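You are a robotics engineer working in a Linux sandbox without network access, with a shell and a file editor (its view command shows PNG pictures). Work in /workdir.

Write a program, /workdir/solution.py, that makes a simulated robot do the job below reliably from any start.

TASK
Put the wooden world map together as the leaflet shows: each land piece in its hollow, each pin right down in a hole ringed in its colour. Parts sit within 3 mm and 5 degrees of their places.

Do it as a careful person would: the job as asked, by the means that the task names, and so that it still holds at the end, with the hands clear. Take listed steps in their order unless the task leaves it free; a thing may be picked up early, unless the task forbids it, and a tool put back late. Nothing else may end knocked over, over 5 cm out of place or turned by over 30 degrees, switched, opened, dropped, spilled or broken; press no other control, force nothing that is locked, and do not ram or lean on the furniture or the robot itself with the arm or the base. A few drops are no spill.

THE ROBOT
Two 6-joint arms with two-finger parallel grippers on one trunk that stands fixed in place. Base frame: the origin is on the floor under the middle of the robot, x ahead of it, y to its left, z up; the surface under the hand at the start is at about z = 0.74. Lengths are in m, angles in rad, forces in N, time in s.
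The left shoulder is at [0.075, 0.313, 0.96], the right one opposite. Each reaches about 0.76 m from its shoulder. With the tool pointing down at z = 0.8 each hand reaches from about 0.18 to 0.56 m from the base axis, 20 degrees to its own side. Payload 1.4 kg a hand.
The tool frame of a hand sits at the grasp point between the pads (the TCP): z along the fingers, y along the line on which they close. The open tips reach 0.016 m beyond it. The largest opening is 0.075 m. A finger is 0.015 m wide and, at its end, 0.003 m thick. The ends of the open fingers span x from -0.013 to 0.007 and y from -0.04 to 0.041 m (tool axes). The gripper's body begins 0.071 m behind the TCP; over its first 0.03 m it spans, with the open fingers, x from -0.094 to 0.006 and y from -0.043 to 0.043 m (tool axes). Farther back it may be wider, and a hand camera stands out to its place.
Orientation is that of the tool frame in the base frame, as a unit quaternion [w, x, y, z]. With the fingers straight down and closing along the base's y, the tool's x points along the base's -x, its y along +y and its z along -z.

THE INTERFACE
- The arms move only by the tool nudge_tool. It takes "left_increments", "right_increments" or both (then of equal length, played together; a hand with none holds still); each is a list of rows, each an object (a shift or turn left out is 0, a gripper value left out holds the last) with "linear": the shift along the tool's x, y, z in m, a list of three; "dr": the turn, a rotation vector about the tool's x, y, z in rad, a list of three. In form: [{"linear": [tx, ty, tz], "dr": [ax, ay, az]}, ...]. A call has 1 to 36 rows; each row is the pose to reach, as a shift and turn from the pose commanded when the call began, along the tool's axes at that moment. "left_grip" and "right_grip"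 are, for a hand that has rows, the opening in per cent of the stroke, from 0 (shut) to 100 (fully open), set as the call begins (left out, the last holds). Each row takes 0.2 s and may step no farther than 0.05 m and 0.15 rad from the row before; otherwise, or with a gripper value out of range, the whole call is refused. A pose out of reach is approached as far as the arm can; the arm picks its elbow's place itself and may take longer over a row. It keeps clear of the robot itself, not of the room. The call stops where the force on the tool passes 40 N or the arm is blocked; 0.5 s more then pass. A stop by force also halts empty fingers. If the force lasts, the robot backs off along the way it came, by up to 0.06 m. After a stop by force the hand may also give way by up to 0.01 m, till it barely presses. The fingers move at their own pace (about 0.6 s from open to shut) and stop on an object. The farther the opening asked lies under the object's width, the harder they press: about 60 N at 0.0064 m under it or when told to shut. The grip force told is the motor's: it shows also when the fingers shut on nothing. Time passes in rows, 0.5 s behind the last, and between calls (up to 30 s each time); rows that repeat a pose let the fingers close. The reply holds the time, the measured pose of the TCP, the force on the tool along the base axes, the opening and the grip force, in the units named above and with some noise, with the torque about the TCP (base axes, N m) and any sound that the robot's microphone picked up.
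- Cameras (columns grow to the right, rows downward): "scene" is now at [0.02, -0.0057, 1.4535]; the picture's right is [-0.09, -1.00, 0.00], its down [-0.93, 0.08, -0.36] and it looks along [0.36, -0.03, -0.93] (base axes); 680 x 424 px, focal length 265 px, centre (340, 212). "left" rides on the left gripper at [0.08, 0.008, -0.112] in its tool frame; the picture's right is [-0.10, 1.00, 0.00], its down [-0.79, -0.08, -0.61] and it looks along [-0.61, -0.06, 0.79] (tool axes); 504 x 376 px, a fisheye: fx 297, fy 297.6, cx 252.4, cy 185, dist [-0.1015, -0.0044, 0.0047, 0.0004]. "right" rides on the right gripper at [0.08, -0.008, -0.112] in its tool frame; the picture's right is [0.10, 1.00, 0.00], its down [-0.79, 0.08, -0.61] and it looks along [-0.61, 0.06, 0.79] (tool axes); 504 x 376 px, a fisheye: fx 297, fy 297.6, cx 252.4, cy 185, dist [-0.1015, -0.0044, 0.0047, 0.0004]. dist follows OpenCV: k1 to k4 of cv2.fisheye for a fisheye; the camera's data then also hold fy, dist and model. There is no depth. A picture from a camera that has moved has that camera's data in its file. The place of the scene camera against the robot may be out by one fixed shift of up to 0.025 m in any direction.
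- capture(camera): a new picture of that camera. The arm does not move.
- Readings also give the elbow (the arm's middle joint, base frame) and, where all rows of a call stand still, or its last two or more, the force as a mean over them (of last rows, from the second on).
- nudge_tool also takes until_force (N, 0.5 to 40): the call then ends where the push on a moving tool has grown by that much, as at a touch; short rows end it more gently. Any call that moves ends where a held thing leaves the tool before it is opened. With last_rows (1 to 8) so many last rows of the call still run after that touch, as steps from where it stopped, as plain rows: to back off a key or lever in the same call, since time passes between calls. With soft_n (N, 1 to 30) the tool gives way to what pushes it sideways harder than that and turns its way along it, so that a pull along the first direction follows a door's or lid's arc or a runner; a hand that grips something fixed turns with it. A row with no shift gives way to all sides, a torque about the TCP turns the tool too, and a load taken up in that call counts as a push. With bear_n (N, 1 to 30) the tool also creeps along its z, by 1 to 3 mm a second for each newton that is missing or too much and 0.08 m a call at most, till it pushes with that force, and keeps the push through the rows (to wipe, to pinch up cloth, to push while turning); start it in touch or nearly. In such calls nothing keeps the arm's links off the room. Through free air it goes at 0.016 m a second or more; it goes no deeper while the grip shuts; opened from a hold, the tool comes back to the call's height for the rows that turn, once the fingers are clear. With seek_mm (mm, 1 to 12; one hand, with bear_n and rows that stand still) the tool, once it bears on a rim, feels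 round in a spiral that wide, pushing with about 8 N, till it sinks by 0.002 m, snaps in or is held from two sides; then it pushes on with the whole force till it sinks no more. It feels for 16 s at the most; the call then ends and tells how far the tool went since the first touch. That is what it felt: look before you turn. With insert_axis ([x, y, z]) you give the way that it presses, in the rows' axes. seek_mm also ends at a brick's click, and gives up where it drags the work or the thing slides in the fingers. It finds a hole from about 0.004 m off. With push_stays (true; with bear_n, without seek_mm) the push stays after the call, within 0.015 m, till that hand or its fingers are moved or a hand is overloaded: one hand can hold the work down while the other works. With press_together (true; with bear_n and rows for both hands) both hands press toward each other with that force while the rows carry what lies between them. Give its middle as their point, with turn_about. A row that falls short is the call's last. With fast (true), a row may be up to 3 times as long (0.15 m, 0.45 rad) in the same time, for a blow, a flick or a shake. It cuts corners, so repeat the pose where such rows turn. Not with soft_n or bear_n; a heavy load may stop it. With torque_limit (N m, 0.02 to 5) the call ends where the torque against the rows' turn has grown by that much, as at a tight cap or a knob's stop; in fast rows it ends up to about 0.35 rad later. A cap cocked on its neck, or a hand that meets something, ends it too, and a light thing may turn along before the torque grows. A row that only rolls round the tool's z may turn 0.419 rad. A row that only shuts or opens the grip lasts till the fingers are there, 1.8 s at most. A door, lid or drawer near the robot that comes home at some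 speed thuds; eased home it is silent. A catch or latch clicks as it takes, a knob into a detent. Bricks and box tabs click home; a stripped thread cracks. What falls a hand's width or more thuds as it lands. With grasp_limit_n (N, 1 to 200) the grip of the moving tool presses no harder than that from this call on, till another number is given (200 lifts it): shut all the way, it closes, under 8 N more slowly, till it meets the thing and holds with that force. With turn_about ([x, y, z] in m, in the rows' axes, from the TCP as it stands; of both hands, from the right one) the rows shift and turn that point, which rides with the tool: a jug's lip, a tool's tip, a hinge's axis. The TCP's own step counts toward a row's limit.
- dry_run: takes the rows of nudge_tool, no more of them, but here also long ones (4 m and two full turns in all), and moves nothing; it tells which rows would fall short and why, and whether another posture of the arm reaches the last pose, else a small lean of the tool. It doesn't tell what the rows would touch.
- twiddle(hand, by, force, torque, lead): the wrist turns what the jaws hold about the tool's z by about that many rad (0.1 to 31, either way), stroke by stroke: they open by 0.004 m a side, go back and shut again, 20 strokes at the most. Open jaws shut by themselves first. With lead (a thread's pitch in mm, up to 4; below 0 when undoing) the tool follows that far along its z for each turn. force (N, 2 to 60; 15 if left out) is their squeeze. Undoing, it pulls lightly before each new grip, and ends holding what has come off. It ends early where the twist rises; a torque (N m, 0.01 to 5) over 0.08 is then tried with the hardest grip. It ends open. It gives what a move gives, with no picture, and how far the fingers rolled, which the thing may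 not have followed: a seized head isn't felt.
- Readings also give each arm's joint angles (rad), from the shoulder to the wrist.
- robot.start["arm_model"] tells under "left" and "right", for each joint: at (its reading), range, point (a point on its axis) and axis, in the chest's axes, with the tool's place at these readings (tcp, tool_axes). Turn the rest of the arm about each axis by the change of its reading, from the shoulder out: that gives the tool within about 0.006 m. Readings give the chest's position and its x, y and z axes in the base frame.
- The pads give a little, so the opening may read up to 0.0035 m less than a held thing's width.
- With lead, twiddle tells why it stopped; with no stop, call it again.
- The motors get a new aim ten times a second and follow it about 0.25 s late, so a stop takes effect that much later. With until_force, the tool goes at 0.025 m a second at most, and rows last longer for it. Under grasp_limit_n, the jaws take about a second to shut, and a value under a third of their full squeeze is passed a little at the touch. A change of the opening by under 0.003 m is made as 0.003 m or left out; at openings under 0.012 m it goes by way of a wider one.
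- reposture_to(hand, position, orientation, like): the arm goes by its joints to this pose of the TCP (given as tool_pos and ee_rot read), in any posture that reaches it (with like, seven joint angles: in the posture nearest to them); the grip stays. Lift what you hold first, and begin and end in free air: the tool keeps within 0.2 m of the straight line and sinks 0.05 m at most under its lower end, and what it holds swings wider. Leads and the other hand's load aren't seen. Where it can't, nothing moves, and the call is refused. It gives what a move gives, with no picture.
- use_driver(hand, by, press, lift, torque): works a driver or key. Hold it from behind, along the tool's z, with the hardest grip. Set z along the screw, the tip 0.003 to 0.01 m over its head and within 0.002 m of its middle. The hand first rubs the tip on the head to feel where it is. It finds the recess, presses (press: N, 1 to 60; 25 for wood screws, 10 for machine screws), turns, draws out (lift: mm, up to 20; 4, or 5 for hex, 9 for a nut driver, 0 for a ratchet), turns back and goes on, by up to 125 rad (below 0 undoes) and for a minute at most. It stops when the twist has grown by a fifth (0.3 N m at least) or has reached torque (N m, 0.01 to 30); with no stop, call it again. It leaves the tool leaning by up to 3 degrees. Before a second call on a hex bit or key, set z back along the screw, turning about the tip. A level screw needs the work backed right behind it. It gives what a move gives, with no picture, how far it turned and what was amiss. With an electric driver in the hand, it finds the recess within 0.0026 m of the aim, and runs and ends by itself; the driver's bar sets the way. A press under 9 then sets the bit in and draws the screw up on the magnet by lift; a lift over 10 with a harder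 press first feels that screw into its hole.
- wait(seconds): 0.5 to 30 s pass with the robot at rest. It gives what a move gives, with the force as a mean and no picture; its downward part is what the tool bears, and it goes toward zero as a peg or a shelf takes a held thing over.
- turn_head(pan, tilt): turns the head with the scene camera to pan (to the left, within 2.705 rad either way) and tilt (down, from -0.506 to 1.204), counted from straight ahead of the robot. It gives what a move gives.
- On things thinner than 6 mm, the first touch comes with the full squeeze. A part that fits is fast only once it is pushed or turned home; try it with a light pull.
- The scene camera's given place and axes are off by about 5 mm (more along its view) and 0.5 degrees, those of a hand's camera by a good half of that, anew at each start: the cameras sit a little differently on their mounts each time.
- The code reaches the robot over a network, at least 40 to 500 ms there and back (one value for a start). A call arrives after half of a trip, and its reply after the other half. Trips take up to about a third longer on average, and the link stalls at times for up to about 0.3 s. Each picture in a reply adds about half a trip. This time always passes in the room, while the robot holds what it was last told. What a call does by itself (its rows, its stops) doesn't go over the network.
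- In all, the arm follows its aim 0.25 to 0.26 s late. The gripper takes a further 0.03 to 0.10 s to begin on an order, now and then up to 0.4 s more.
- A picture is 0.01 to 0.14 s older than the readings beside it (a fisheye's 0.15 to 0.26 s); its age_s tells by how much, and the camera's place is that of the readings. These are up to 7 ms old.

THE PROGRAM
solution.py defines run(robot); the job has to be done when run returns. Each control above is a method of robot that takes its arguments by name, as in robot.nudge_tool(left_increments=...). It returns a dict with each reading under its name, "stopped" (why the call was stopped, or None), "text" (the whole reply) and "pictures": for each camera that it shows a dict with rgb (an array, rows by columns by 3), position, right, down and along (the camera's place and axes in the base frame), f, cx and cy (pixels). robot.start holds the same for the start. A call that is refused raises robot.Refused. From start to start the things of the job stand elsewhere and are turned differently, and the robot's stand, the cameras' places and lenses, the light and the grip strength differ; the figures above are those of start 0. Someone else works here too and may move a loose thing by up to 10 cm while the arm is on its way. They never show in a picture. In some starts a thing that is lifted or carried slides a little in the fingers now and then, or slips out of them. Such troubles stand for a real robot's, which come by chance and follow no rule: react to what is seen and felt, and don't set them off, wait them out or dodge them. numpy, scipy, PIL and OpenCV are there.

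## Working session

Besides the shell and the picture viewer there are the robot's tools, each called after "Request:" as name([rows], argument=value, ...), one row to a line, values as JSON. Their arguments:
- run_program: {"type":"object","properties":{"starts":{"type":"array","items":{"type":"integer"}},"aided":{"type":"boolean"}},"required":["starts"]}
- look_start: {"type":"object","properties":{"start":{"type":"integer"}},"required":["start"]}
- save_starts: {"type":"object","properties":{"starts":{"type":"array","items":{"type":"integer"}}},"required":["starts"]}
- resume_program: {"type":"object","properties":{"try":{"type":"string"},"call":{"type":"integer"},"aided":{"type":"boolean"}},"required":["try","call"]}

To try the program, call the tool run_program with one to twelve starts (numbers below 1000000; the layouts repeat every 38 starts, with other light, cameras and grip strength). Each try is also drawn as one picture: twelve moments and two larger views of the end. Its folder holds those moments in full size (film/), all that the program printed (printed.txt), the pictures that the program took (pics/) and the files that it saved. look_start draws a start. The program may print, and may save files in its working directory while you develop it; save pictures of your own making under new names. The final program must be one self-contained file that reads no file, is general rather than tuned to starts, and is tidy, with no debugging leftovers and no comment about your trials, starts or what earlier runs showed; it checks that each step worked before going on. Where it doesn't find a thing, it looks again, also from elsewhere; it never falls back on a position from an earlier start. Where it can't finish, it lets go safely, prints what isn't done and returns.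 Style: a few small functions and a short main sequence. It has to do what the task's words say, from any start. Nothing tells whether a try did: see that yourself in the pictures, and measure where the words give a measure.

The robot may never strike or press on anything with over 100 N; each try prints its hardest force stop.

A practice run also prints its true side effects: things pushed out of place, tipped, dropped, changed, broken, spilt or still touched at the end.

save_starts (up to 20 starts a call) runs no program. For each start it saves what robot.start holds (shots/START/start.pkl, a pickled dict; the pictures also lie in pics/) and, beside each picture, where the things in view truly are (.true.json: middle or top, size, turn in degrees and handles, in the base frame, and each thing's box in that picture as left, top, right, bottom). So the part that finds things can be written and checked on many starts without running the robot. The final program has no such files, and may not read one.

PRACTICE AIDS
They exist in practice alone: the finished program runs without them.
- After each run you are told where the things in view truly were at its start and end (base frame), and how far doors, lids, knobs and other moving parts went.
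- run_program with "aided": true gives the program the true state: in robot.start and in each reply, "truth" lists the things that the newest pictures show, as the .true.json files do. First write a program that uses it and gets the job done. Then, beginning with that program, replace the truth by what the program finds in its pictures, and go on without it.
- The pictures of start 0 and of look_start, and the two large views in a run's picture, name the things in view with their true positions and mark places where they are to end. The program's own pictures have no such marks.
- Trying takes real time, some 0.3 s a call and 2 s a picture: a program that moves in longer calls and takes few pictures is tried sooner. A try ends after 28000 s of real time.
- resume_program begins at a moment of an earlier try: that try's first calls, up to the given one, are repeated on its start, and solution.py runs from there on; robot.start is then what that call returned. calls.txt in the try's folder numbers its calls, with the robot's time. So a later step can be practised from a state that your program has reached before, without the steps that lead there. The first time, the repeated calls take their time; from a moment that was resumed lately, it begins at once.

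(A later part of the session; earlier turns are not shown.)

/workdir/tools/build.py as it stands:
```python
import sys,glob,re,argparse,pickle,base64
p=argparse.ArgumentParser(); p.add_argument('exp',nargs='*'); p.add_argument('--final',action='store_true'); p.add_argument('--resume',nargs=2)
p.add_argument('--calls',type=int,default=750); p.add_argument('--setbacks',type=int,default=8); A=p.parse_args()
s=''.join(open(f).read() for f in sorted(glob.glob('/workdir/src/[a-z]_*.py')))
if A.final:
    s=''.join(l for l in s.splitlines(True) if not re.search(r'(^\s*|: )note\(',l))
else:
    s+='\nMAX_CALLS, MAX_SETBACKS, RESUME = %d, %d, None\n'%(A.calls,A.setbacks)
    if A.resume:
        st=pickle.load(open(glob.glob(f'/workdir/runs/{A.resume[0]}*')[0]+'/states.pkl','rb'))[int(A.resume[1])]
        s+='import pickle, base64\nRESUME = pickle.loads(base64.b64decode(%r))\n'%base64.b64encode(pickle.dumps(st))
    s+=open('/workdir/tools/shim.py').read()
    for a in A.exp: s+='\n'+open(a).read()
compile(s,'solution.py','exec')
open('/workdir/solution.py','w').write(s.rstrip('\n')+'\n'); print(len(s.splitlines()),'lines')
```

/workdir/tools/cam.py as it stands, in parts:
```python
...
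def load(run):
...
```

```bash
cd /workdir && cat tools/shim.py && cat tools/pr.sh && cat tools/t_check.py; python -c "
import pickle
st=pickle.load(open('runs/038_start567/states.pkl','rb')); print([k for k in st if 290<k<345])"; bash tools/pr.sh 038_start567 296 345
```

```text
# ================================================================ development shim
import pickle as _pickle, traceback as _traceback, time as _time
np.set_printoptions(precision=2, suppress=True, linewidth=220)
_run, _bring, _get_bearings = run, bring, get_bearings
class _Stop(BaseException): pass
class _Recorder:
    def __init__(s, robot):
        s.r = robot; s.start = robot.start; s.Refused = robot.Refused; s.log = []; s.truth = {}; s.last = robot.start
        s.npic = len(robot.start.get('pictures', {})); s.states = {}; s.setbacks = 0
        if RESUME: s.start = dict(robot.start, pictures={c: dict(p, rgb=np.zeros((376, 504, 3), np.uint8)) for c, p in RESUME['cameras'].items()})
    def __getattr__(s, name):
        def call(**k):
            if len(s.log) >= MAX_CALLS or s.setbacks >= MAX_SETBACKS: raise _Stop()
            try: out = getattr(s.r, name)(**k)
            except s.Refused as e:
                s.log.append((name, dict(k), str(e))); print('REFUSED', name, e); raise
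            rec = dict(out); rec['text'] = rec.get('text', '')[:3000 * (name != 'capture')]; rec['pictures'] = {c: {a: b for a, b in p.items() if a != 'rgb'} for c, p in out.get('pictures', {}).items()}
            s.log.append((name, _pickle.loads(_pickle.dumps(k)), rec)); s.npic += len(rec['pictures'])
            if 'left_tool_pos' in out: s.last = out
            if out.get('truth'): s.truth = out['truth']
            if out.get('stopped'): print('   [%d] STOPPED' % len(s.log), out['stopped'])
            for line in out.get('text', '').splitlines():
                if 'sound' in line or 'heard' in line: print('   [%d] SOUND' % len(s.log), line)
            if name == 'capture' and WORK: s.states[len(s.log)] = snapshot(WORK[0])
            return out
        return call
REC, WORK = None, []
def _everything(w): return [w.board, w.holder, w.leaflet, *w.pieces, *w.pins], [*(p.hollow for p in w.pieces), *w.holes, *w.holder.holes, *w.arms, None]
def snapshot(w):
    things, places = _everything(w)
    return dict(things=[(t.offset, places.index(t.within)) for t in things], arms=[{k: v for k, v in vars(a).items() if k != 'robot'} for a in w.arms],
                work=dict(head_error=w.head_error, head_doubt=w.head_doubt, not_table=w.not_table), unparked=[w.arms.index(a) for a in w.unparked],
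                cameras={c: {a: b for a, b in p.items() if a != 'rgb'} for c, p in REC.start['pictures'].items()})
def restore(w, state):
    things, places = _everything(w)
    for t, (offset, k) in zip(things, state['things']): t.offset, t.within = offset, places[k]
    for a, d in zip(w.arms, state['arms']): vars(a).update(d)
    vars(w).update(state['work']); w.unparked = [w.arms[k] for k in state['unparked']]
def get_bearings(work):
    WORK[:] = [work]
    if not RESUME: return _get_bearings(work)
    restore(work, RESUME); return True
def bring(work, part, goal):
    REC.states[len(REC.log)] = snapshot(work); note('BRING', part.name, goal.name, 'cpu %.0f' % _time.process_time())
    return _bring(work, part, goal)
def note(*a):
    REC.setbacks += a[0] == 'SETBACK'
    print('   [%d p%d t%.0f]' % (len(REC.log), REC.npic - 1, REC.last['time_s']), *a)
def ft(arm): return np.array(REC.last[arm.name + '_ft_force'])
def truth(part):
    T = REC.truth if isinstance(REC.truth, list) else [t for v in REC.truth.values() for t in v]
    key = part.name.lower().replace(' pin', ' map pin')
    T = [t for t in T if t['name'].startswith(key)]
    if not T or part.pose is None: return ''
    t = min(T, key=lambda t: norm(np.array(t['centre']) - part.pose[:3, 3]))
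    return 'T%s %s t%s' % (t['centre'][:2], t['foot_top_z'], t['tilt'])
def run(robot):
    global REC
    REC = _Recorder(robot); t0 = _time.time()
    try: _run(REC)
    except _Stop: print('BUDGET USED UP')
    except Exception: print(_traceback.format_exc())
    if 'REPLAY' not in globals():
        _pickle.dump((REC.start, REC.log), open('log.pkl', 'wb')); _pickle.dump(REC.states, open('states.pkl', 'wb'))
    print(' ' * 2600 + '\nreal %.0f s, cpu %.0f s, setbacks %d' % (_time.time() - t0, _time.process_time(), REC.setbacks), 'undone', WORK and undone(WORK[0]))
#!/bin/bash
# pr.sh RUN from to [all]
awk -v a=$2 -v b=$3 '{c=substr($1,2)+0} c>=a&&c<=b' /workdir/runs/$1*/printed.txt | if [ -z "$4" ]; then grep -v "refresh.*\] $\|candidate"; else cat; fi | sed 's/  */ /g' | cut -c1-170
"""replays all pin checks of runs"""
import sys,re; sys.path.insert(0,'/workdir/tools')
import lib
from lib import *
lib.note=lambda *a:None
import collections; cnt=collections.Counter()
for run in sorted(sum([glob.glob('/workdir/runs/%s*'%p) for p in sys.argv[1:]],[])):
    calls={int(c) for c in re.findall(r'\[(\d+) p.*CHECK \w+ pin',open(run+'/printed.txt',errors='ignore').read())}
    for c,w,v,T,a in moments(run.split('/')[-1],calls):
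        for p in w.pins:
            if p.within in w.holes:
                t=[t for t in T if t['name'].startswith(p.colour) and norm(np.array(t['centre'][:2])-p.pose[:2,3])<0.025]
                if not t or norm(v.project(p.pose[None,:3,3])[0]-v.centre)>120: continue
                down=t[0]['centre'][2]<0.7725; ok=w.check(v,p); res='unseen' if not ok else 'down' if sits_in(p,p.within) else 'proud'
                cnt[down,res]+=1
                if not down or res=='proud': print(run[-12:],c,p.name,t[0]['centre'][2],res,'%.1f'%(p.offset[2,3]*1000))
print(cnt)
[294, 297, 299, 301, 304, 312, 321, 332, 334, 336, 341, 344]
 [299 p106 t716] INSERT blue pin [ 1.74 0.64 16.27] [ 1.53 -1.63 1.23] [-1.4 1.9 0.7] T[0.229, -0.292] [0.773, 0.803] t0
 [301 p107 t722] INSERT blue pin [ 3.18 -2.98 11.22] [11.94 5.91 2.7 ] [-0.1 -1.3 4.9] T[0.229, -0.295] [0.768, 0.798] t1
 [304 p108 t731] INSERT blue pin [-0.16 -0.29 8.03] [ 7.09 7. -10.89] [-0.9 2.7 5.9] T[0.226, -0.292] [0.764, 0.795] t1
 [310 p108 t736] SHORT out of reach, approached as far as the arm can: row 11
 [310 p108 t736] PUSHED 0.4 [ 0.69 66.25 52.89 68.61 19.92 -3.21] [-0.4 0.6 8.7] 18
 [312 p109 t740] INSERT blue pin [-0.14 -0.96 6.47] pushed T[0.227, -0.294] [0.763, 0.793] t1
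 [315 p109 t747] RESYNC 5.1 True
 [317 p109 t750] plan blue pin right to hole in Australia [ 0.22 -0.29] cost 0.41 hold 6 lean 0.20 leeway 0.0
 [325] STOPPED stopped in row 9 (right hand): the force on the tool passed its limit at 42 N (the readings are from after the stop); the commanded pose is now the measure
 [326 p110 t778] RESYNC 20.8 True
 [332 p111 t798] CHECK blue pin [-0.31 -1.2 -5.99] proud 1.2 T[0.224, -0.295] [0.76, 0.794] t16
 [332 p111 t798] BRING green pin hole in Asia cpu 28
 [332 p111 t798] plan green pin left to hole in Asia [ 0.31 -0.27] cost 1.75 hold 4 lean 0.60 leeway 0.0
 [335 p112 t806] at [-1.26 0.19 -3.88 6.24 -7.72 5.88] [ 1.2 -0.5 0.8]
 [339 p113 t810] at [-0.12 -0.2 -0.07 3.77 -0.53 -1.87] [-1.5 -0.2 -0.4]
 [340 p113 t812] width 12.0 10.3
```

```bash
cd /workdir && python tools/build.py --resume 038_start567 321 --calls 90 --setbacks 4
```

```text
1837 lines
```

Request:
resume_program(try="038_start567", call=321, aided=true)

```text
start 567: the program ran to its end; ended at 994 s after 90 calls; force stops 0; side effects: none; picture: runs/039_start567/film.png
truly, at the start (base frame, m): map board middle [0.296, -0.148, 0.749], turned -95.0 degrees; north america piece middle [0.209, 0.239, 0.756], turned -81.0 degrees; south america piece middle [0.348, 0.318, 0.747], turned 136.0 degrees; greenland piece middle [0.316, 0.158, 0.747], turned -73.0 degrees; africa piece middle [0.352, -0.496, 0.756], turned -98.0 degrees; europe piece middle [0.494, -0.526, 0.747], turned 125.0 degrees; asia piece middle [0.159, -0.497, 0.756], turned -88.0 degrees; australia piece middle [0.46, -0.376, 0.747], turned 97.0 degrees; blue map pin middle [0.449, 0.258, 0.761], turned -97.0 degrees; green map pin middle [0.444, 0.223, 0.761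], turned -97.0 degrees; red map pin middle [0.44, 0.187, 0.761], turned -97.0 degrees; yellow map pin middle [0.435, 0.151, 0.761], turned -97.0 degrees; blue map pin middle [0.484, 0.254, 0.761], turned -97.0 degrees; green map pin middle [0.48, 0.218, 0.761], turned -97.0 degrees; red map pin middle [0.475, 0.183, 0.761], turned -97.0 degrees; yellow map pin middle [0.471, 0.147, 0.761], turned -97.0 degrees
truly, at the end (base frame, m): map board middle [0.296, -0.148, 0.749], turned -95.0 degrees; north america piece middle [0.349, -0.013, 0.77], turned -96.0 degrees; south america piece middle [0.253, -0.068, 0.761], turned -95.0 degrees; greenland piece middle [0.384, -0.096, 0.761], turned -95.0 degrees; africa piece middle [0.276, -0.159, 0.77], turned -95.0 degrees; europe piece middle [0.352, -0.176, 0.761], turned -96.0 degrees; asia piece middle [0.325, -0.271, 0.77], turned -96.0 degrees; australia piece middle [0.225, -0.293, 0.761], turned -95.0 degrees; blue map pin middle [0.226, -0.294, 0.771], turned 175.0 degrees; green map pin middle [0.31, -0.273, 0.771], turned -155.0 degrees; red map pin middle [0.438, 0.188, 0.761], turned -97.0 degrees; yellow map pin middle [0.308, -0.233, 0.771], turned -146.0 degrees; blue map pin middle [0.483, 0.255, 0.761], turned -97.0 degrees; green map pin middle [0.478, 0.219, 0.761], turned -97.0 degrees; red map pin middle [0.474, 0.183, 0.761], turned -97.0 degrees; yellow map pin middle [0.469, 0.148, 0.761], turned -97.0 degrees
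                                                                                                                                                                                                                                                                                                                                                                                                                                                                                                                                                                                                                                                                                                                                                                                                                                                                                                                                                                                                                                                                                                                                                                                                                                                                                                                                                                                                                                                                                                                                                                                                                                                                                                                                                                                                                                                                                                                                                                                                                                                                                                                                                                                                                                                                                                                                                                                                   
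real 426 s, cpu 4 s, setbacks 0 undone ['the green pin of South America', 'the red pin of North America', 'the blue pin of North America', 'the red pin of Europe', 'the yellow pin of Africa']
```

```bash
cd /workdir && bash tools/pr.sh 039_start567 0 40; python tools/build.py --resume 038_start567 332 --calls 330 --setbacks 5
```

```text
 [0 p0 t769] BRING blue pin hole in Australia cpu 2
 [0 p0 t769] plan blue pin right to hole in Australia [ 0.22 -0.29] cost 0.41 hold 5 lean 0.20 leeway 0.0
 [3 p1 t774] at [-0.67 -0.78 -1.63 -1.96 -6.18 1.77] [-0.3 -0.8 0.2]
 [6 p2 t778] at [ 0.54 0.31 0.45 1.93 1.86 -1.9 ] [-2.1 0.5 0.3]
 [7 p2 t780] width 12.0 10.8
 [10 p3 t784] PUSHED 1 [ -6.32 11.48 -0.61 -35.54 5.14 2.52] [-1.9 0. 4.5] 12
 [12 p4 t785] INSERT blue pin [-0.62 -0.06 -1.33] pushed T[0.226, -0.294] [0.756, 0.786] t1
 [15 p4 t792] plan blue pin right to hole in Australia [ 0.22 -0.29] cost 0.40 hold 6 lean 0.20 leeway 0.0
 [21 p5 t804] PUSHED 1 [ 3.84 16.66 16.08 -60.87 0.61 -2.16] [1.4 0.7 6. ] 26
 [27 p6 t826] CHECK blue pin [-0.06 -0.19 -0.89] proud 0.2 T[0.226, -0.294] [0.756, 0.786] t0
 [27 p6 t826] BRING green pin hole in Asia cpu 2
 [27 p6 t826] plan green pin left to hole in Asia [ 0.31 -0.27] cost 1.75 hold 4 lean 0.60 leeway 0.0
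 [30 p7 t834] at [-1.83 -0.37 -1.1 1.04 -1.01 -3.02] [ 0.1 -0.7 1.1]
 [32 p8 t836] at [-1.03 0.22 -1.26 1.11 -2.27 -3.09] [-0.4 0.5 0.8]
 [33 p8 t838] width 12.0 10.3
 [39 p11 t852] INSERT green pin [ 1.36 0.54 17.75] [ 1.22 0.03 -1.7 ] [0.6 1.5 0.2] T[0.312, -0.274] [0.773, 0.804] t3
BUDGET USED UP
 
real 426 s, cpu 4 s, setbacks 0 undone ['the green pin of South America', 'the red pin of North America', 'the blue pin of North America', 'the red pin of Europe', 'the y
1837 lines
```

Request:
resume_program(try="038_start567", call=332, aided=true)

```text
start 567: the program ran to its end; ended at 1676 s after 330 calls; force stops 2, the hardest at 47 N; side effects: none; picture: runs/040_start567/film.png
truly, at the start (base frame, m): map board middle [0.296, -0.148, 0.749], turned -95.0 degrees; north america piece middle [0.209, 0.239, 0.756], turned -81.0 degrees; south america piece middle [0.348, 0.318, 0.747], turned 136.0 degrees; greenland piece middle [0.316, 0.158, 0.747], turned -73.0 degrees; africa piece middle [0.352, -0.496, 0.756], turned -98.0 degrees; europe piece middle [0.494, -0.526, 0.747], turned 125.0 degrees; asia piece middle [0.159, -0.497, 0.756], turned -88.0 degrees; australia piece middle [0.46, -0.376, 0.747], turned 97.0 degrees; blue map pin middle [0.449, 0.258, 0.761], turned -97.0 degrees; green map pin middle [0.444, 0.223, 0.761], turned -97.0 degrees; red map pin middle [0.44, 0.187, 0.761], turned -97.0 degrees; yellow map pin middle [0.435, 0.151, 0.761], turned -97.0 degrees; blue map pin middle [0.484, 0.254, 0.761], turned -97.0 degrees; green map pin middle [0.48, 0.218, 0.761], turned -97.0 degrees; red map pin middle [0.475, 0.183, 0.761], turned -97.0 degrees; yellow map pin middle [0.471, 0.147, 0.761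], turned -97.0 degrees
truly, at the end (base frame, m): map board middle [0.296, -0.148, 0.749], turned -95.0 degrees; north america piece middle [0.348, -0.013, 0.77], turned -96.0 degrees; south america piece middle [0.252, -0.068, 0.761], turned -95.0 degrees; greenland piece middle [0.384, -0.096, 0.761], turned -95.0 degrees; africa piece middle [0.276, -0.159, 0.77], turned -96.0 degrees; europe piece middle [0.351, -0.175, 0.761], turned -96.0 degrees; asia piece middle [0.325, -0.27, 0.77], turned -95.0 degrees; australia piece middle [0.225, -0.293, 0.761], turned -96.0 degrees; blue map pin middle [0.227, -0.294, 0.771], turned 178.0 degrees; green map pin middle [0.31, -0.272, 0.771], turned -156.0 degrees; red map pin middle [0.351, -0.19, 0.771], turned -135.0 degrees; yellow map pin middle [0.308, -0.232, 0.771], turned -145.0 degrees; green map pin middle [0.265, -0.069, 0.771], turned -156.0 degrees; yellow map pin middle [0.249, -0.167, 0.771], turned -155.0 degrees
                                                                                                                                                                                                                                                                                                                                                                                                                                                                                                                                                                                                                                                                                                                                                                                                                                                                                                                                                                                                                                                                                                                                                                                                                                                                                                                                                                                                                                                       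                                                                                                                                                                                                                                                                                                                                                                                                                                                                                                                                                                                                                                                                                                                                                                                                                                                                                                                                                                                                                                                                                                
real 1280 s, cpu 11 s, setbacks 0 undone []
```

```bash
cd /workdir && grep -n "CHECK\|STOPPED\|SETBACK\|BRING\|complete\|Not done\|BUDGET" runs/040_start567/printed.txt | sed 's/  */ /g' | cut -c1-200
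```

```text
1: [0 p0 t798] BRING green pin hole in Asia cpu 1
46: [43 p12 t917] CHECK green pin [ 0.06 0.3 -0.67] proud 0.3 T[0.31, -0.272] [0.756, 0.786] t0
47: [43 p12 t917] BRING yellow pin hole in Asia cpu 2
80: [79 p21 t1012] CHECK yellow pin [ 0. -0.06 -0.53] proud 0.1 T[0.308, -0.232] [0.756, 0.786] t0
81: [79 p21 t1012] BRING yellow pin hole in Africa cpu 3
114: [115 p30 t1104] CHECK yellow pin [-0.01 0.06 -0.86] proud 0.1 T[0.249, -0.167] [0.756, 0.786] t0
115: [115 p30 t1104] BRING red pin hole in Europe cpu 4
148: [153 p39 t1202] CHECK red pin [ 0.02 -0.19 -0.92] proud 0.2 T[0.351, -0.19] [0.756, 0.786] t0
149: [153 p39 t1202] BRING green pin hole in South America cpu 5
186: [195 p49 t1302] CHECK green pin [-0.02 0.03 0.09] proud 0.6 T[0.265, -0.069] [0.756, 0.786] t0
187: [195 p49 t1302] BRING blue pin hole in North America cpu 6
220: [232 p58 t1392] CHECK blue pin [-0.18 -0.21 -0.61] proud 0.3 T[0.341, -0.042] [0.756, 0.786] t0
221: [232 p58 t1392] BRING red pin hole in North America cpu 7
258: [270 p68 t1486] CHECK red pin [ 0.08 0.08 -1.02] proud 0.1 T[0.345, -0.011] [0.756, 0.786] t0
261: [274 p69 t1493] CHECK Greenland [-0.66 -0.22 -0.51] app 0.8 top -0.4 T[0.384, -0.096] [0.754, 0.768] t0
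267: [276 p70 t1498] CHECK South America [-0.92 0.75 -0.96] app 0.7 top -0.3 T[0.252, -0.068] [0.754, 0.768] t0
273: [276 p70 t1498] CHECK green pin [-0.03 0.06 0.04] proud 0.5 T[0.265, -0.069] [0.756, 0.786] t0
277: [278 p71 t1503] CHECK North America [-0.42 0.08 -0.62] app 0.7 top -0.3 T[0.348, -0.013] [0.754, 0.786] t0
283: [278 p71 t1503] CHECK blue pin [-0.2 -0.21 -0.47] proud 0.3 T[0.34, -0.043] [0.756, 0.786] t0
287: [278 p71 t1503] CHECK red pin [ 0.07 0.08 -1.01] proud 0.1 T[0.345, -0.011] [0.756, 0.786] t0
291: [282 p72 t1523] CHECK Australia [ 0.05 0.4 -0.34] app 0.5 top -0.3 T[0.226, -0.293] [0.754, 0.768] t0
297: [282 p72 t1523] CHECK blue pin [-0.37 -1.5 -1.31] proud 1.5 T[0.225, -0.294] [0.761, 0.793] t9
301: [286 p73 t1541] CHECK Europe [-0.42 1.28 -0.91] app 1.5 top -0.5 T[0.351, -0.175] [0.754, 0.768] t0
307: [286 p73 t1541] CHECK red pin [-0.08 -0.04 -0.86] proud 0.1 T[0.351, -0.19] [0.756, 0.786] t0
311: [288 p74 t1546] CHECK Africa [-0.86 0.55 -0.38] app 0.8 top 0.1 T[0.276, -0.159] [0.754, 0.786] t0
317: [288 p74 t1546] CHECK yellow pin [-0.03 0.1 -0.65] proud 0.1 T[0.249, -0.167] [0.756, 0.786] t0
321: [290 p75 t1549] CHECK Asia [-0.32 2.46 -0.64] app 1.6 top 1.0 T[0.325, -0.27] [0.754, 0.786] t0
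327: [290 p75 t1549] CHECK green pin [ 0.03 0.35 -0.58] proud 0.4 T[0.31, -0.272] [0.756, 0.786] t0
331: [290 p75 t1549] CHECK yellow pin [ 0.01 0.01 -0.51] proud 0.0 T[0.308, -0.232] [0.756, 0.786] t0
333: [290 p75 t1549] BRING blue pin hole in Australia cpu 9
337: [298] STOPPED stopped in row 8 (right hand): the force on the tool passed its limit at 47 N (the readings are from after the stop); the commanded pose is now the measured one
342: [305 p77 t1586] CHECK blue pin [ 0.14 0.7 -0.36] proud 0.7 T[0.227, -0.294] [0.756, 0.787] t3
345: [311 p78 t1609] CHECK Greenland [-0.9 -0.17 -0.36] app 0.9 top -0.3 T[0.384, -0.096] [0.754, 0.768] t0
351: [313 p79 t1614] CHECK South America [-1.02 1.01 -1.04] app 0.7 top -0.3 T[0.252, -0.068] [0.754, 0.768] t0
357: [313 p79 t1614] CHECK green pin [-0.02 0.04 0.04] proud 0.5 T[0.265, -0.069] [0.756, 0.786] t0
361: [315 p80 t1619] CHECK North America [-0.4 0.31 -0.7 ] app 0.8 top -0.4 T[0.348, -0.013] [0.754, 0.786] t0
367: [315 p80 t1619] CHECK blue pin [-0.24 -0.24 -0.52] proud 0.3 T[0.34, -0.043] [0.756, 0.786] t0
371: [315 p80 t1619] CHECK red pin [ 0.09 0.1 -1.2 ] proud 0.1 T[0.345, -0.011] [0.756, 0.786] t0
375: [319 p81 t1639] CHECK Australia [-0.16 0.57 -0.29] app 0.6 top -0.2 T[0.225, -0.293] [0.754, 0.768] t0
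381: [319 p81 t1639] CHECK blue pin [ 0.13 0.68 -0.64] proud 0.7 T[0.227, -0.294] [0.756, 0.787] t3
385: [323 p82 t1657] CHECK Europe [-0.08 1.85 -1.12] app 1.8 top -0.5 T[0.351, -0.175] [0.754, 0.768] t0
391: [323 p82 t1657] CHECK red pin [-0.13 -0.07 -1.06] proud 0.1 T[0.351, -0.19] [0.756, 0.786] t0
395: [325 p83 t1662] CHECK Africa [-0.66 0.74 -0.09] app 0.8 top 0.5 T[0.276, -0.159] [0.754, 0.786] t0
401: [325 p83 t1662] CHECK yellow pin [ 0.03 -0.05 -0.46] proud 0.1 T[0.249, -0.167] [0.756, 0.786] t0
405: [327 p84 t1665] CHECK Asia [-0.18 3.26 -0.79] app 2.1 top 1.1 T[0.325, -0.27] [0.754, 0.786] t0
411: [327 p84 t1665] CHECK green pin [ 0.04 0.31 -0.84] proud 0.3 T[0.31, -0.272] [0.756, 0.786] t0
415: [327 p84 t1665] CHECK yellow pin [ 0.01 0.07 -0.58] proud 0.1 T[0.308, -0.232] [0.756, 0.786] t0
417:BUDGET USED UP
```

```bash
cd /workdir && cat src/c_find.py && ls runs/040_start567/pics | sed -n '140,150p'; cat tools/last.py; sed -n 1,60p tools/lib.py
```

```text
def in_reach(pose):
    return norm(abs(pose[:2, 3]) - ARM_FOOT[:2]) < 0.78


def find_board(view, board, middle, reach, directions, tilt):
    places, colours, seen = view.flatten(middle, reach + np.array([0.16, 0.26]), TABLE + BOARD_TOP, 0.003)
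    warmth = (colours[..., 0] - colours[..., 2]) / (colours.sum(-1) + 20)
    layers = [(widened(board.outline, 0.02), -1), (board.outline, 1)]
    layers += [(hollow, -1) for hollow in board.hollows.values()]
    spans = (5, 4, 3, 2, 2) if view.fisheye is None else (16, 12, 8, 6, 4, 3, 2, 2)
    best = 0.6, None
    for _, pose in best_matches(places, seen * np.clip((-0.07 - warmth) / 0.05, -1, 1), layers, directions, 3):
        pose, share = view.fit(board.edges, pose @ shift(z=-BOARD_TOP), [0.03] * 3 + [tilt, tilt, 0.1], spans)
        best = max(best, (share, pose), key=lambda entry: entry[0])
    if best[0] < 0.85: note('board share %.2f' % best[0])
    return best[1]


def find_leaflet(view, leaflet, board):
    """The leaflet's pose, from the white strip along its foot."""
    places, colours, seen = view.flatten((0.62, 0), (0.3, 0.58), TABLE, 0.003, [board])
    white = np.where(seen, np.clip(((colours / view.grey).min(-1) - 1.3) / 0.15, -1, 1), -1)
    layers = [(rectangle(-0.02, 0.04, 0.24), -1), (rectangle(0, 0.04, 0.213), 1)]
    score, pose = best_matches(places, white, layers, np.radians(np.arange(-45, 46, 1.5)), 1)[0]
    if score < 0.5:
        raise Setback('the leaflet is not to be seen')
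    return view.fit(leaflet.edges, pose, [0.01, 0.01, 1e-5, 1e-5, 1e-5, 0.03])[0]


def share_out(view, slabs, hide):
    """Gives each slab its best match in a picture of the whole table, the surest first and no two on one spot."""
    matches = [(score, pose, slab) for slab in slabs
               for score, pose in view.matches(slab, (0.45, 0), (0.33, 0.75), TABLE, 40, hide)
               if score > 0.3 and in_reach(pose)]
    found = {}
    for _, pose, slab in sorted(matches, key=lambda match: -match[0]):
        overlaps = [inside(widened(other.outline, 0.003), apply(inv(found[other]) @ pose, slab.cloud[::5])).mean()
                    for other in found]
        if slab not in found and max(overlaps, default=0) < 0.15:
            found[slab] = pose
    return found


def expectation(thing):
    """Where a thing is expected, how far it may be from there along and about its axes, and the search's spans."""
    if isinstance(thing, Board):
        return levelled(thing.pose), [0.004] * 3 + [0.01] * 3, WIDE_SEARCH
    if isinstance(thing, Pin):
        if isinstance(thing.within, Place):
            return settled(thing), [0.0005] * 3 + [0.005] * 3 + [3], WIDE_SEARCH[3:]
        if thing.within is not None:
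            return thing.pose, [0.0007, 0.0007, 0.0012] + [0.005] * 3 + [3], WIDE_SEARCH[2:]
        return thing.pose, [0.0001, 0.01, 0.01, 0.15, 0.002, 0.002, 3], WIDE_SEARCH
    if isinstance(thing.within, Place):
        return settled(thing), [0.0006, 0.0006, 0.0003, 0.003, 0.003, 0.01], WIDE_SEARCH[3:]
    if thing.within is not None:
        return thing.pose, [0.002] * 3 + [0.02] * 3, WIDE_SEARCH[2:]
    return thing.pose, [0.005] * 3 + [0.012, 0.012, 0.05], WIDE_SEARCH


def fit_near(view, thing, pose, spread, spans, hide=()):
    """A thing's pose near the expected one, and the share of its edges found. One on the table may be farther off."""
    best = view.fit(thing.edges, pose, spread, spans, hide, foot=thing.within is None or is_held_pin(thing))
    if thing.within is None and best[1] < 0.8:
        fits = [view.fit(thing.edges, shift(*aside) @ pose, spread, spans, hide) for aside in 0.01 * circle(6)[0]]
        best = max([best] + [fit for fit in fits if fit[1] > 0.75], key=lambda fit: fit[1])
    note('  refresh %s %.2f' % (thing.name, best[1]), to_twist(inv(thing.pose) @ best[0]) * 1000, '' if best[1] > 0.55 else 'LOW')
    return best


def is_held_pin(thing):
    return isinstance(thing, Pin) and isinstance(thing.within, Arm)


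def find_pin(view, pin, pose, spread, spans):
    """The pose of a pin that is about where it is expected, else None. In the holder or part way in, it may lean."""
    may_lean = isinstance(pin.within, Place) and not (pin.within.colour and sits_in(pin, pin.within))
    leaning = [0.002, 0.002, 0.002, 0.25, 0.25, 0.005, 3], WIDE_SEARCH
    for search in [(spread, spans)] + [leaning] * may_lean:
        found, share = fit_near(view, pin, pose, *search)
        if share > 0.3 if is_held_pin(pin) else share > 0.55 and view.shows_colour(pin, found):
            return found
    return None


def gap_below(part, pose, heights):
    """How far a part with this pose would float above the ground."""
    cloud = apply(pose, part.cloud)
    ground = heights[map_cells(cloud)]
    return cloud[:, 2].min() - np.median(ground) if isinstance(part, Pin) else np.percentile(cloud[:, 2] - ground, 6)


def find_loose(view, part, point, grounds, hide):
    """The pose of a part that lies near a point, on any of the given height maps; None if it isn't to be seen.

    Where it seems to float or to be sunk, the camera's height is off by that much, and both are put right.
    """
    is_pin, best = isinstance(part, Pin), (0.65, None, None)
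    around = grounds[0][map_cells(point + at_height(filled(rectangle(-0.11, 0.11, 0.11), 0.01), 0))]
    for level in [TABLE] + [TABLE + BOARD_TOP + 0.003] * bool((around > TABLE + 0.015).any()):
        tilt, loose = (0.008, 0.003) if level == TABLE else (0.15, 0.008)
        spread = [loose, 0.005, 0.005, 0.2, 0.005, 0.005, 0.3] if is_pin else [0.006, 0.006, loose, tilt, tilt, 0.1]
        for score, pose in view.matches(part, point[:2], 0.14 if is_pin else 0.11, level, 6, hide):
            if score < 0.3:
                break
            pose, share = view.fit(part.edges, pose, spread, (8, 6, 4, 3, 2, 2))
            gap = min((gap_below(part, pose, heights) for heights in grounds), key=abs)
            if share > 0.5: note('  candidate %s level %.3f score %.2f share %.2f gap %.1f' % (part.name, level, score, share, gap * 1000), pose[:3, 3] * 1000)
            if share > best[0] + 0.1 * (level > TABLE and best[1] is not None) and abs(gap) < 0.011:
                best = share, shift(z=-gap) @ pose, shift(z=-gap) @ view.pose
    if best[1] is None:
        return None
    _, pose, view.pose = best
    return right_way_round(view, pose) if is_pin else pose


def right_way_round(view, pose):
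    """The pose of a lying pin with its shaft at the end where it shows; None if the picture doesn't tell."""
    ends = [pose, pose @ shift(z=HEAD_LENGTH) @ turn('x', np.pi)]
    streaks = [view.streak(end) for end in ends]
    note('  streaks', np.array(streaks) * 100)
    return ends[np.argmax(streaks)] if np.max(streaks) > 2 * np.min(streaks) + 0.015 else None

665_right.png
667_right.json
667_right.png
669_right.json
669_right.png
673_left.json
673_left.png
677_right.json
677_right.png
680_right.json
680_right.png
"""last.py RUN:k ...  crops of the k-th last picture"""
import sys,glob,cv2,numpy as np
ims=[]
for a in sys.argv[1:]:
    r,k=a.split(':'); f=sorted(glob.glob(f'/workdir/runs/{r}/pics/*.png'),key=lambda f:int(f.split('/')[-1].split('_')[0]))[-int(k)]
    im=cv2.resize(cv2.imread(f)[20:200,150:350][::-1,::-1],None,fx=1.6,fy=1.6,interpolation=cv2.INTER_CUBIC); cv2.putText(im,a[-9:],(3,14),0,0.5,(0,255,255)); ims.append(im)
while len(ims)%4: ims.append(0*ims[0])
cv2.imwrite('/workdir/v/m.png',np.vstack([np.hstack(ims[i:i+4]) for i in range(0,len(ims),4)]))
import glob,pickle,sys,json
for _f in sorted(glob.glob('/workdir/src/[a-z]_*.py')): exec(compile(open(_f).read(),_f,'exec'))
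np.set_printoptions(precision=2, suppress=True, linewidth=220)
def note(*a): print('   ',*a)
def load_pic(png):
    d=json.load(open(png[:-4]+'.json')); d['rgb']=cv2.imread(png)[...,::-1].copy(); return d
def truth_of(start):
    out={}
    for f in glob.glob(f'/workdir/shots/{start%38}/pics/*.true.json'):
        d=json.load(open(f))
        for t in [v for v in d.values() if isinstance(v,list)][0]: out[(t['name'],tuple(t['centre']))]=t
    return list(out.values())
NAMES={'Greenland':'greenland piece','South America':'south america piece','North America':'north america piece','Australia':'australia piece','Europe':'europe piece','Africa':'africa piece','Asia':'asia piece','board':'map board'}
def tpose(t): return shift(t['centre'][0],t['centre'][1],t['foot_top_z'][0])@turn('z',np.radians(t['yaw']))
def tw(a,b): return to_twist(inv(a)@b)*1000
class _R: pass
def pics_of(run): return sorted(glob.glob(f'/workdir/runs/{run}/pics/*.png'),key=lambda f:(int(f.split('/')[-1].split('_')[0]),f))
def truth(p): return ''
def moments(run,calls=None):
    """yields (call, work, view, truth list, arm) for each picture of a run, with the state as it was when it was taken"""
    start,log=pickle.load(open(f'/workdir/runs/{run}/log.pkl','rb')); states=pickle.load(open(f'/workdir/runs/{run}/states.pkl','rb'))
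    r=_R(); r.start=start; w=Workplace(r); caps=[i for i,e in enumerate(log) if e[0]=='capture']; fs=pics_of(run)[-len(caps):]
    things,places=[w.board,w.holder,w.leaflet,*w.pieces,*w.pins],[*(p.hollow for p in w.pieces),*w.holes,*w.holder.holes,*w.arms,None]
    for i,f in zip(caps,fs):
        if i+1 not in states or calls is not None and i+1 not in calls: continue
        st=states[i+1]; cam=log[i][1]['camera']
        for t,(o,k) in zip(things,st['things']): t.offset,t.within=o,places[k]
        for a,d in zip(w.arms,st['arms']): vars(a).update(d)
        vars(w).update(st['work']); pic=dict(log[i][2]['pictures'][cam],rgb=cv2.imread(f)[...,::-1].copy())
        if cam=='scene':
            v=View(pic); v.pose,v.grey=w.head_error@v.pose,v.table_grey(); a=None
        else:
            a=w.arms[cam=='right']; v=View(pic,a.tool@a.mount); v.cover_hand(a.tool,a.opening); v.grey=a.grey
        yield i+1,w,v,log[i][2].get('truth') or [],a
def draw(v,things,box=None,sc=5,**k):
    im=cv2.resize((255*(v.rgb/255.)**0.8).clip(0,255).astype('uint8')[...,::-1],None,fx=sc,fy=sc,interpolation=cv2.INTER_CUBIC)
    for t,pose in things:
        P=v.project(apply(pose,t.edges(apply(inv(pose),v.pose[None,:3,3])[0],**k)[:,:3]))
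        for p,b in zip(P,v.sample(v.blind,P[None])[0]): cv2.circle(im,tuple(int(c) for c in (p+.5)*sc),1,(255,0,255) if b else (0,255,0),-1)
        if isinstance(t,Pin): cv2.circle(im,tuple(int(c) for c in (v.project(apply(pose,t.marks))[0]+.5)*sc),3,(255,255,0),1)
    if box:
        c=np.int32(np.clip(P.mean(0),box,np.array(v.rgb.shape[1::-1])-box)); im=im[(c[1]-box)*sc:(c[1]+box)*sc,(c[0]-box)*sc:(c[0]+box)*sc]
    return im
```

```bash
cd /workdir && cat src/b_vision.py; sed -n 1,40p src/a_models.py | cut -c1-140; grep -n "class Pin" -A48 src/a_models.py
```

```text
# ---------------------------------------------------------------- seeing

WIDE_SEARCH = 10, 8, 6, 4, 3, 2, 2


class View:
    """A picture, the pose of its camera, and the pixels that are hidden by the hand or lie outside the lens."""

    def __init__(self, picture, pose=None):
        self.rgb = cv2.GaussianBlur(np.asarray(picture['rgb'], np.float32), (0, 0), 0.7)
        self.focal = np.array([picture['f'], picture.get('fy', picture['f'])])
        self.centre = np.array([picture['cx'], picture['cy']])
        self.fisheye = picture.get('dist')
        if pose is None:
            pose = shift(*picture['position'])
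            axes = np.transpose([picture[axis] for axis in ('right', 'down', 'along')])
            pose[:3, :3] = Rotation.from_matrix(axes).as_matrix()
        self.pose, self.grey = pose, None
        self.blind = np.pad(np.zeros(np.array(self.rgb.shape[:2]) - 8, np.uint8), 4, constant_values=1)

    def project(self, points):
        local = (points - self.pose[:3, 3]) @ self.pose[:3, :3]
        radius = norm(local[..., :2]) + 1e-9
        if self.fisheye is None:
            reach = radius / np.maximum(local[..., 2], 1e-3)
        else:
            angle = np.arctan2(radius, local[..., 2])
            reach = angle * np.polyval([*self.fisheye[::-1], 1], angle ** 2)
        return local[..., :2] * (reach / radius)[..., None] * self.focal + self.centre

    def sample(self, image, pixels):
        pixels = np.clip(pixels, -5, 2000).astype(np.float32)
        return cv2.remap(image, pixels[..., 0], pixels[..., 1], cv2.INTER_LINEAR, borderMode=cv2.BORDER_REPLICATE)

    def cover_hand(self, tool, opening):
        rows, columns = np.indices(self.blind.shape)
        self.blind[(rows > self.centre[1] + 75) | (np.hypot(columns - self.centre[0], rows - self.centre[1]) > 262)] = 1
        outline = np.vstack([[0.0074, 0.028, -0.06], FINGER, [-0.07, 0.003, -0.055]])
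        for side in (1, -1):
            points = along(outline * [1, side, 1] + [0, side * opening / 2, 0], 0.002, 0, closed=False)[0]
            corners = [np.int32(self.project(apply(tool, points)).round())]
            cv2.fillPoly(self.blind, corners, 1)
            cv2.polylines(self.blind, corners, True, 1, 7)

    def hidden_by(self, things):
        """The blind pixels together with those that the given things cover."""
        cover = np.zeros_like(self.blind)
        for thing in things:
            pixels = np.clip(self.project(apply(thing.pose, thing.cloud)), 0, np.array(cover.shape[::-1]) - 1)
            cover[tuple(np.int32(pixels.round()).T[::-1])] = 1
        size = 3 if self.fisheye is None else 9
        return self.blind | cv2.dilate(cover, cv2.getStructuringElement(cv2.MORPH_ELLIPSE, (size, size)))

    def find_edges(self, pixels, normals, changes, span):
        """How far along each normal the expected change of colour lies, and how strong it is."""
        steps = np.arange(-span - 1, span + 1.1, 0.5)
        lines = pixels[:, None] + steps[:, None] * normals[:, None]
        profile = sum(self.sample(self.rgb, lines + k * outward(normals)[:, None]) for k in (-1, 0, 1)) / 3
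        score = np.einsum('nsc,nc->ns', profile[:, 2:] - profile[:, :-2], changes)
        score /= profile.mean((1, 2))[:, None] + 10
        before, here, after = score[:, :-2], score[:, 1:-1], score[:, 2:]
        peaks = np.where((here >= before) & (here >= after), here, 0)
        best = np.arange(len(pixels)), np.argmax(peaks * np.exp(-0.5 * (steps[2:-2] / span) ** 2), 1)
        between = (before - after)[best] / ((before - 2 * here + after)[best] - 1e-9)
        return steps[2:-2][best[1]] + np.clip(between / 4, -0.25, 0.25), peaks[best]

    def fit(self, edges, pose, spread, spans=(6, 4, 3, 2, 2), hide=(), **options):
        """Moves a pose until a model's edges lie on the picture's; gives it and the share of the edges found.

        The spread tells how far the pose may be off, along and about its own axes. A seventh figure is the number of
        pixels by which the whole outline may look too wide: the size of a small thing doesn't tell its distance.
        """
        blind, start, share = self.hidden_by(hide), pose, 0.0
        firmness = np.diag((2.0 / np.asarray(spread)) ** 2)
        for span in spans:
            rows = edges(apply(inv(pose), self.pose[None, :3, 3])[0], **options)
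            rows = rows[self.sample(blind, self.project(apply(pose, rows[:, :3]))[None])[0] == 0] if len(rows) else rows
            if len(rows) < 10:
                return start, 0.0
            points = rows[:, :3]
            pixels = self.project(apply(pose, points))
            slopes = np.stack([self.project(apply(pose, points + bit)) - pixels for bit in 1e-5 * np.eye(3)], -1) / 1e-5
            normals = -outward(np.einsum('nij,nj->ni', slopes, rows[:, 3:6]))
            normals /= norm(normals)[:, None] + 1e-9
            pull = np.einsum('ni,nij->nj', normals, slopes)
            pull = np.column_stack([pull, np.cross(points, pull), np.ones(len(pull))])[:, :len(spread)]
            offsets, strength = self.find_edges(pixels, normals, rows[:, 6:], span)
            miss, moved = offsets / 2, np.append(to_twist(inv(start) @ pose), 0)[:len(spread)]
            for _ in range(5):
                weights = np.clip(strength / 0.03 - 0.7, 0, 1) / (1 + (miss / (span / 6 + 0.2)) ** 2) * 16
                step = np.linalg.solve(pull.T @ (pull * weights[:, None]) + firmness,
                                       pull.T @ (weights * offsets) - firmness @ moved)
                miss = offsets - pull @ step
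            pose = pose @ from_twist(step[:6])
            share = np.mean((strength > 0.025) & (abs(miss) < 1))
        return pose, share

    def flatten(self, middle, reach, z, cell, hide=()):
        """The picture redrawn on the level plane at height z: the cells' places, colours and whether they are seen."""
        xs, ys = (np.arange(c - r, c + r, cell) for c, r in zip(middle, np.broadcast_to(reach, 2)))
        places = np.stack([*np.meshgrid(xs, ys), np.full((len(ys), len(xs)), z)], -1)
        pixels = self.project(places)
        return places, self.sample(self.rgb, pixels), self.sample(self.hidden_by(hide), pixels) == 0

    def table_grey(self, hide=()):
        _, colours, seen = self.flatten((0.45, 0), (0.2, 0.6), TABLE, 0.01, hide)
        return np.median(colours[seen & (np.ptp(colours, axis=-1) < 0.3 * colours.mean(-1))], 0)

    def tints(self, colours):
        logs = np.log(colours / self.grey + 0.02)
        return np.clip(logs[..., ::2] - logs[..., 1:2], -1.45, 1.45)

    def likeness(self, colours, tints):
        """From 1 for colours that have one of the tints to -1 for those far from all of them."""
        misses = norm(self.tints(colours)[..., None, :] - tints) / norm(np.array(tints))
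        return np.clip((0.47 - misses.min(-1)) / 0.2, -1, 1)

    def matches(self, part, middle, reach, level, count, hide=()):
        """The poses at which a part, lying at the given level, best matches the picture; each with its score."""
        size = norm(part.outline).max()
        cell = np.sqrt(size) * (0.012 if self.fisheye is None else 0.008)
        places, colours, seen = self.flatten(middle, np.add(reach, size), level + part.thick, cell, hide)
        likeness, found = seen * self.likeness(colours, part.tints), []
        layers = [(widened(part.outline, 0.008), -1), (part.outline, 1)]
        for score, pose in best_matches(places, likeness, layers, np.radians(np.arange(0, 360, 8)), count):
            near = (likeness > 0) & (norm(places - pose[:3, 3]) < size)
            tint = self.tints(colours[near][inside(part.outline, apply(inv(pose), places[near])[:, :2])])
            if len(tint):
                miss = norm(np.median(tint, 0) - part.tints[0]) / max(norm(np.array(part.tints[0])), 0.5)
                found.append((score - 0.8 * miss, pose @ part.under_top))
        return sorted(found, key=lambda match: -match[0])

    def shows_colour(self, pin, pose):
        """Whether the pin's colour shows where its head would be at this pose."""
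        pixels = self.project(apply(pose, cylinder(0.004, 0.003, HEAD_LENGTH - 0.002)))[None]
        seen = self.sample(self.blind, pixels) == 0
        return seen.any() and np.mean(self.likeness(self.sample(self.rgb, pixels)[seen], pin.tints) > 0) > 0.75

    def streak(self, pin_pose):
        """How plainly a thin streak shows where a pin with this pose would have its shaft."""
        across = np.cross(pin_pose[:3, 2], self.pose[:3, 3] - pin_pose[:3, 3])
        shaft = apply(pin_pose, np.outer(np.linspace(-0.004, -0.01, 7), [0, 0, 1]))
        pixels = self.project(shaft[:, None] + np.outer([-0.0037, -0.001, 0, 0.001, 0.0037], across / norm(across)))
        colours = np.log(self.sample(self.rgb, pixels) + 5)
        middle, flanks = colours[:, 1:4], colours[:, ::4]
        beyond = np.maximum(middle - flanks.max(1, keepdims=True), flanks.min(1, keepdims=True) - middle)
        return np.maximum(beyond, 0).max(1).mean() if not self.sample(self.blind, pixels).any() else np.nan


def best_matches(places, likeness, layers, directions, count):
    """The level poses at which a drawing, given as polygons with their values, best matches a map of likeness."""
    cell = places[0, 1, 0] - places[0, 0, 0]
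    half = int(norm(layers[0][0]).max() / cell) + 2
    padded = np.pad(np.float32(likeness), half)
    scores = []
    for direction in directions:
        drawing = np.zeros((2 * half + 1,) * 2, np.float32)
        for polygon, value in layers:
            corners = polygon @ turn('z', direction)[:2, :2].T / cell + half
            cv2.fillPoly(drawing, [np.int32(corners * 16)], value, shift=4)
        drawing /= 2 * np.where(drawing > 0, (drawing > 0).sum(), (drawing < 0).sum())
        scores.append(cv2.matchTemplate(padded, drawing, cv2.TM_CCORR))
    scores, found = np.array(scores), []
    for _ in range(count):
        k, i, j = np.unravel_index(scores.argmax(), scores.shape)
        found.append((scores[k, i, j], shift(*places[i, j]) @ turn('z', directions[k])))
        alike = np.cos(np.asarray(directions) - directions[k]) > 0.8
        scores[np.ix_(alike, *(abs(np.arange(n) - c) < 0.7 * half for n, c in zip(scores.shape[1:], (i, j))))] = -1
    return found

"""Puts the wooden world map together: each land piece into its hollow, then each pin into a ring of its colour.

Poses are 4 x 4 matrices in the base frame. Lengths are in metres, except in the drawings, which are in millimetres.
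"""
import contextlib
import itertools
import re

import cv2
import numpy as np
from scipy.optimize import least_squares
from scipy.spatial import KDTree
from scipy.spatial.transform import Rotation

TABLE = 0.74
BOARD_TOP, SEA_LAYER, HOLLOW_DEPTH, HOLLOW_PLAY = 0.018, 0.0045, 0.004, 0.00075
RING_RADIUS, KNOB_RADIUS, KNOB_HEIGHT = 0.0075, 0.007, 0.018
HEAD_RADIUS, HEAD_LENGTH, SHAFT_LENGTH, TOP_ROUNDING = 0.006, 0.018, 0.012, 0.0005
RIGHT_DOWN, NEARLY_DOWN, PIN_PUSHES, TIME_ALLOWED = 0.0014, 0.003, (30.0, 35.0), 6000

# The pieces in the leaflet's order, drawn on the board (x east, y north). A tint is log(red/green), log(blue/green).
PIECES = {
    'Greenland': dict(tint=(0.06, -0.13), outline=[
        -75.4, 87.5, -70.0, 74.8, -59.5, 66.6, -53.1, 73.2, -29.9, 83.1, -31.8, 96.5, -34.0, 99.5, -75.8, 99.5,
        -90.3, 94.6, -90.3, 92.6]),
    'South America': dict(tint=(0.14, -0.33), holes=[('green', -75.35, -37.66)], outline=[
        -99.9, -8.6, -103.1, -28.3, -91.9, -48.3, -96.3, -92.3, -86.9, -99.2, -82.7, -81.9, -73.7, -75.9, -63.0, -60.1,
        -53.5, -51.1, -47.7, -29.2, -65.6, -19.3, -77.5, -7.9, -91.7, -2.2]),
    'North America': dict(tint=(0.35, -0.48), knob=(-127.59, 61.88),
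                          holes=[('red', -140.37, 36.22), ('blue', -108.47, 34.79)], outline=[
        -198.7, 67.5, -199.0, 60.1, -185.5, 64.3, -167.5, 63.9, -154.6, 50.6, -154.0, 35.7, -139.6, 15.5, -129.3, 5.5,
        -107.8, -5.4, -105.7, -2.8, -109.4, 2.1, -109.5, 10.4, -119.0, 9.9, -119.9, 18.8, -108.1, 21.8, -103.1, 20.4,
        -87.7, 43.7, -72.9, 55.0, -82.8, 67.6, -97.9, 70.1, -105.1, 58.8, -115.9, 65.3, -104.1, 78.4, -119.1, 84.9,
        -158.0, 82.1, -191.4, 83.4, -205.7, 75.7]),
    'Australia': dict(tint=(0.33, -0.41), holes=[('blue', 151.09, -54.98)], outline=[
        127.9, -71.0, 146.5, -68.9, 157.9, -77.0, 170.6, -75.8, 175.4, -57.5, 161.7, -35.2, 156.9, -36.4, 145.3, -36.1,
        125.5, -52.5]),
    'Europe': dict(tint=(0.14, -0.30), holes=[('red', 36.7, 59.53)], outline=[
        -16.2, 38.3, -2.2, 39.5, 2.9, 41.7, 19.1, 33.1, 27.0, 38.5, 50.1, 42.8, 62.3, 54.9, 63.3, 79.4, 42.3, 78.0,
        25.9, 83.5, 9.1, 79.1, -1.6, 65.8, 2.9, 61.7, 2.7, 59.4, -11.4, 50.4, -11.7, 44.8, -18.8, 42.1]),
257:class Pin(Thing):
258-    """A map pin. Its frame is under its head, with z toward the head's top. Its outline is that of a lying head."""
259-
260-    thick, outline = HEAD_RADIUS, rectangle(-HEAD_LENGTH / 2, HEAD_LENGTH / 2, HEAD_RADIUS)
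261-    under_top = turn('y', np.pi / 2) @ shift(z=-HEAD_LENGTH / 2)
262-    marks = np.array([[0, 0, -SHAFT_LENGTH]])
263-
264-    def __init__(self, colour):
265-        super().__init__(colour + ' pin')
266-        self.colour, self.tints = colour, [PIN_TINTS[colour]]
267-        self.cloud = np.vstack([cylinder(HEAD_RADIUS, 0, HEAD_LENGTH), cylinder(0.002, -SHAFT_LENGTH, 0)])
268-
269-    def edges(self, eye, foot=True):
270-        ring, around = circle(56)
271-        radius, rounding = 0.00565, 0.0005
272-        near = ring @ eye[:2] - radius
273-        rows = []
274-        for z, way in ((HEAD_LENGTH - rounding, 1), (rounding, -1))[:1 + foot]:
275-            end_seen = way * (eye[2] - z) > 0
276-            shown = (near if not end_seen else -near) > 0.2 * norm(eye[:2])
277-            directions = around * (way if end_seen else -way)
278-            rows.append(edge(at_height(radius * ring, z), directions, OFF_PIN[self.colour], shown))
279-        across = np.array([-eye[1], eye[0]]) / norm(eye[:2])
280-        heights = np.linspace(0.002 if foot else 0.008, HEAD_LENGTH - 0.002, 14)
281-        for way in (1, -1):
282-            rows.append(edge(at_height(np.tile(way * radius * across, (14, 1)), heights),
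283-                             np.tile([0, 0, way], (14, 1)), OFF_PIN[self.colour]))
284-        return np.vstack(rows)
285-
286-
287-class Board(Thing):
288-    """The board with its hollows and their pieces. Its frame is in the middle of its underside."""
289-
290-    def __init__(self):
291-        super().__init__('board')
292-        self.pieces = [Slab(name, board=self, **drawing) for name, drawing in PIECES.items()]
293-        self.outline = np.reshape(BOARD_RIM, (-1, 2)) / 1000
294-        self.hollows = {piece: widened(piece.outline, HOLLOW_PLAY) + piece.hollow.offset[:2, 3]
295-                        for piece in self.pieces}
296-        self.cloud, self.marks = at_height(filled(self.outline), BOARD_TOP), at_height(self.outline, BOARD_TOP)
297-
298-    def edges(self, eye, foot=True):
299-        points, directions = along(self.outline, 0.004, 0.003)
300-        facing = ((eye[:2] - points) * outward(directions)).sum(1)
301-        rows = [edge(at_height(points, BOARD_TOP - SEA_LAYER * (facing > 0)), directions, ONTO_WOOD,
302-                     (facing < -0.01) | (facing > 0.04))]
303-        for piece, hollow in self.hollows.items():
304-            if piece.within is piece.hollow:
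305-                seat = piece.hollow.offset @ piece.offset
```

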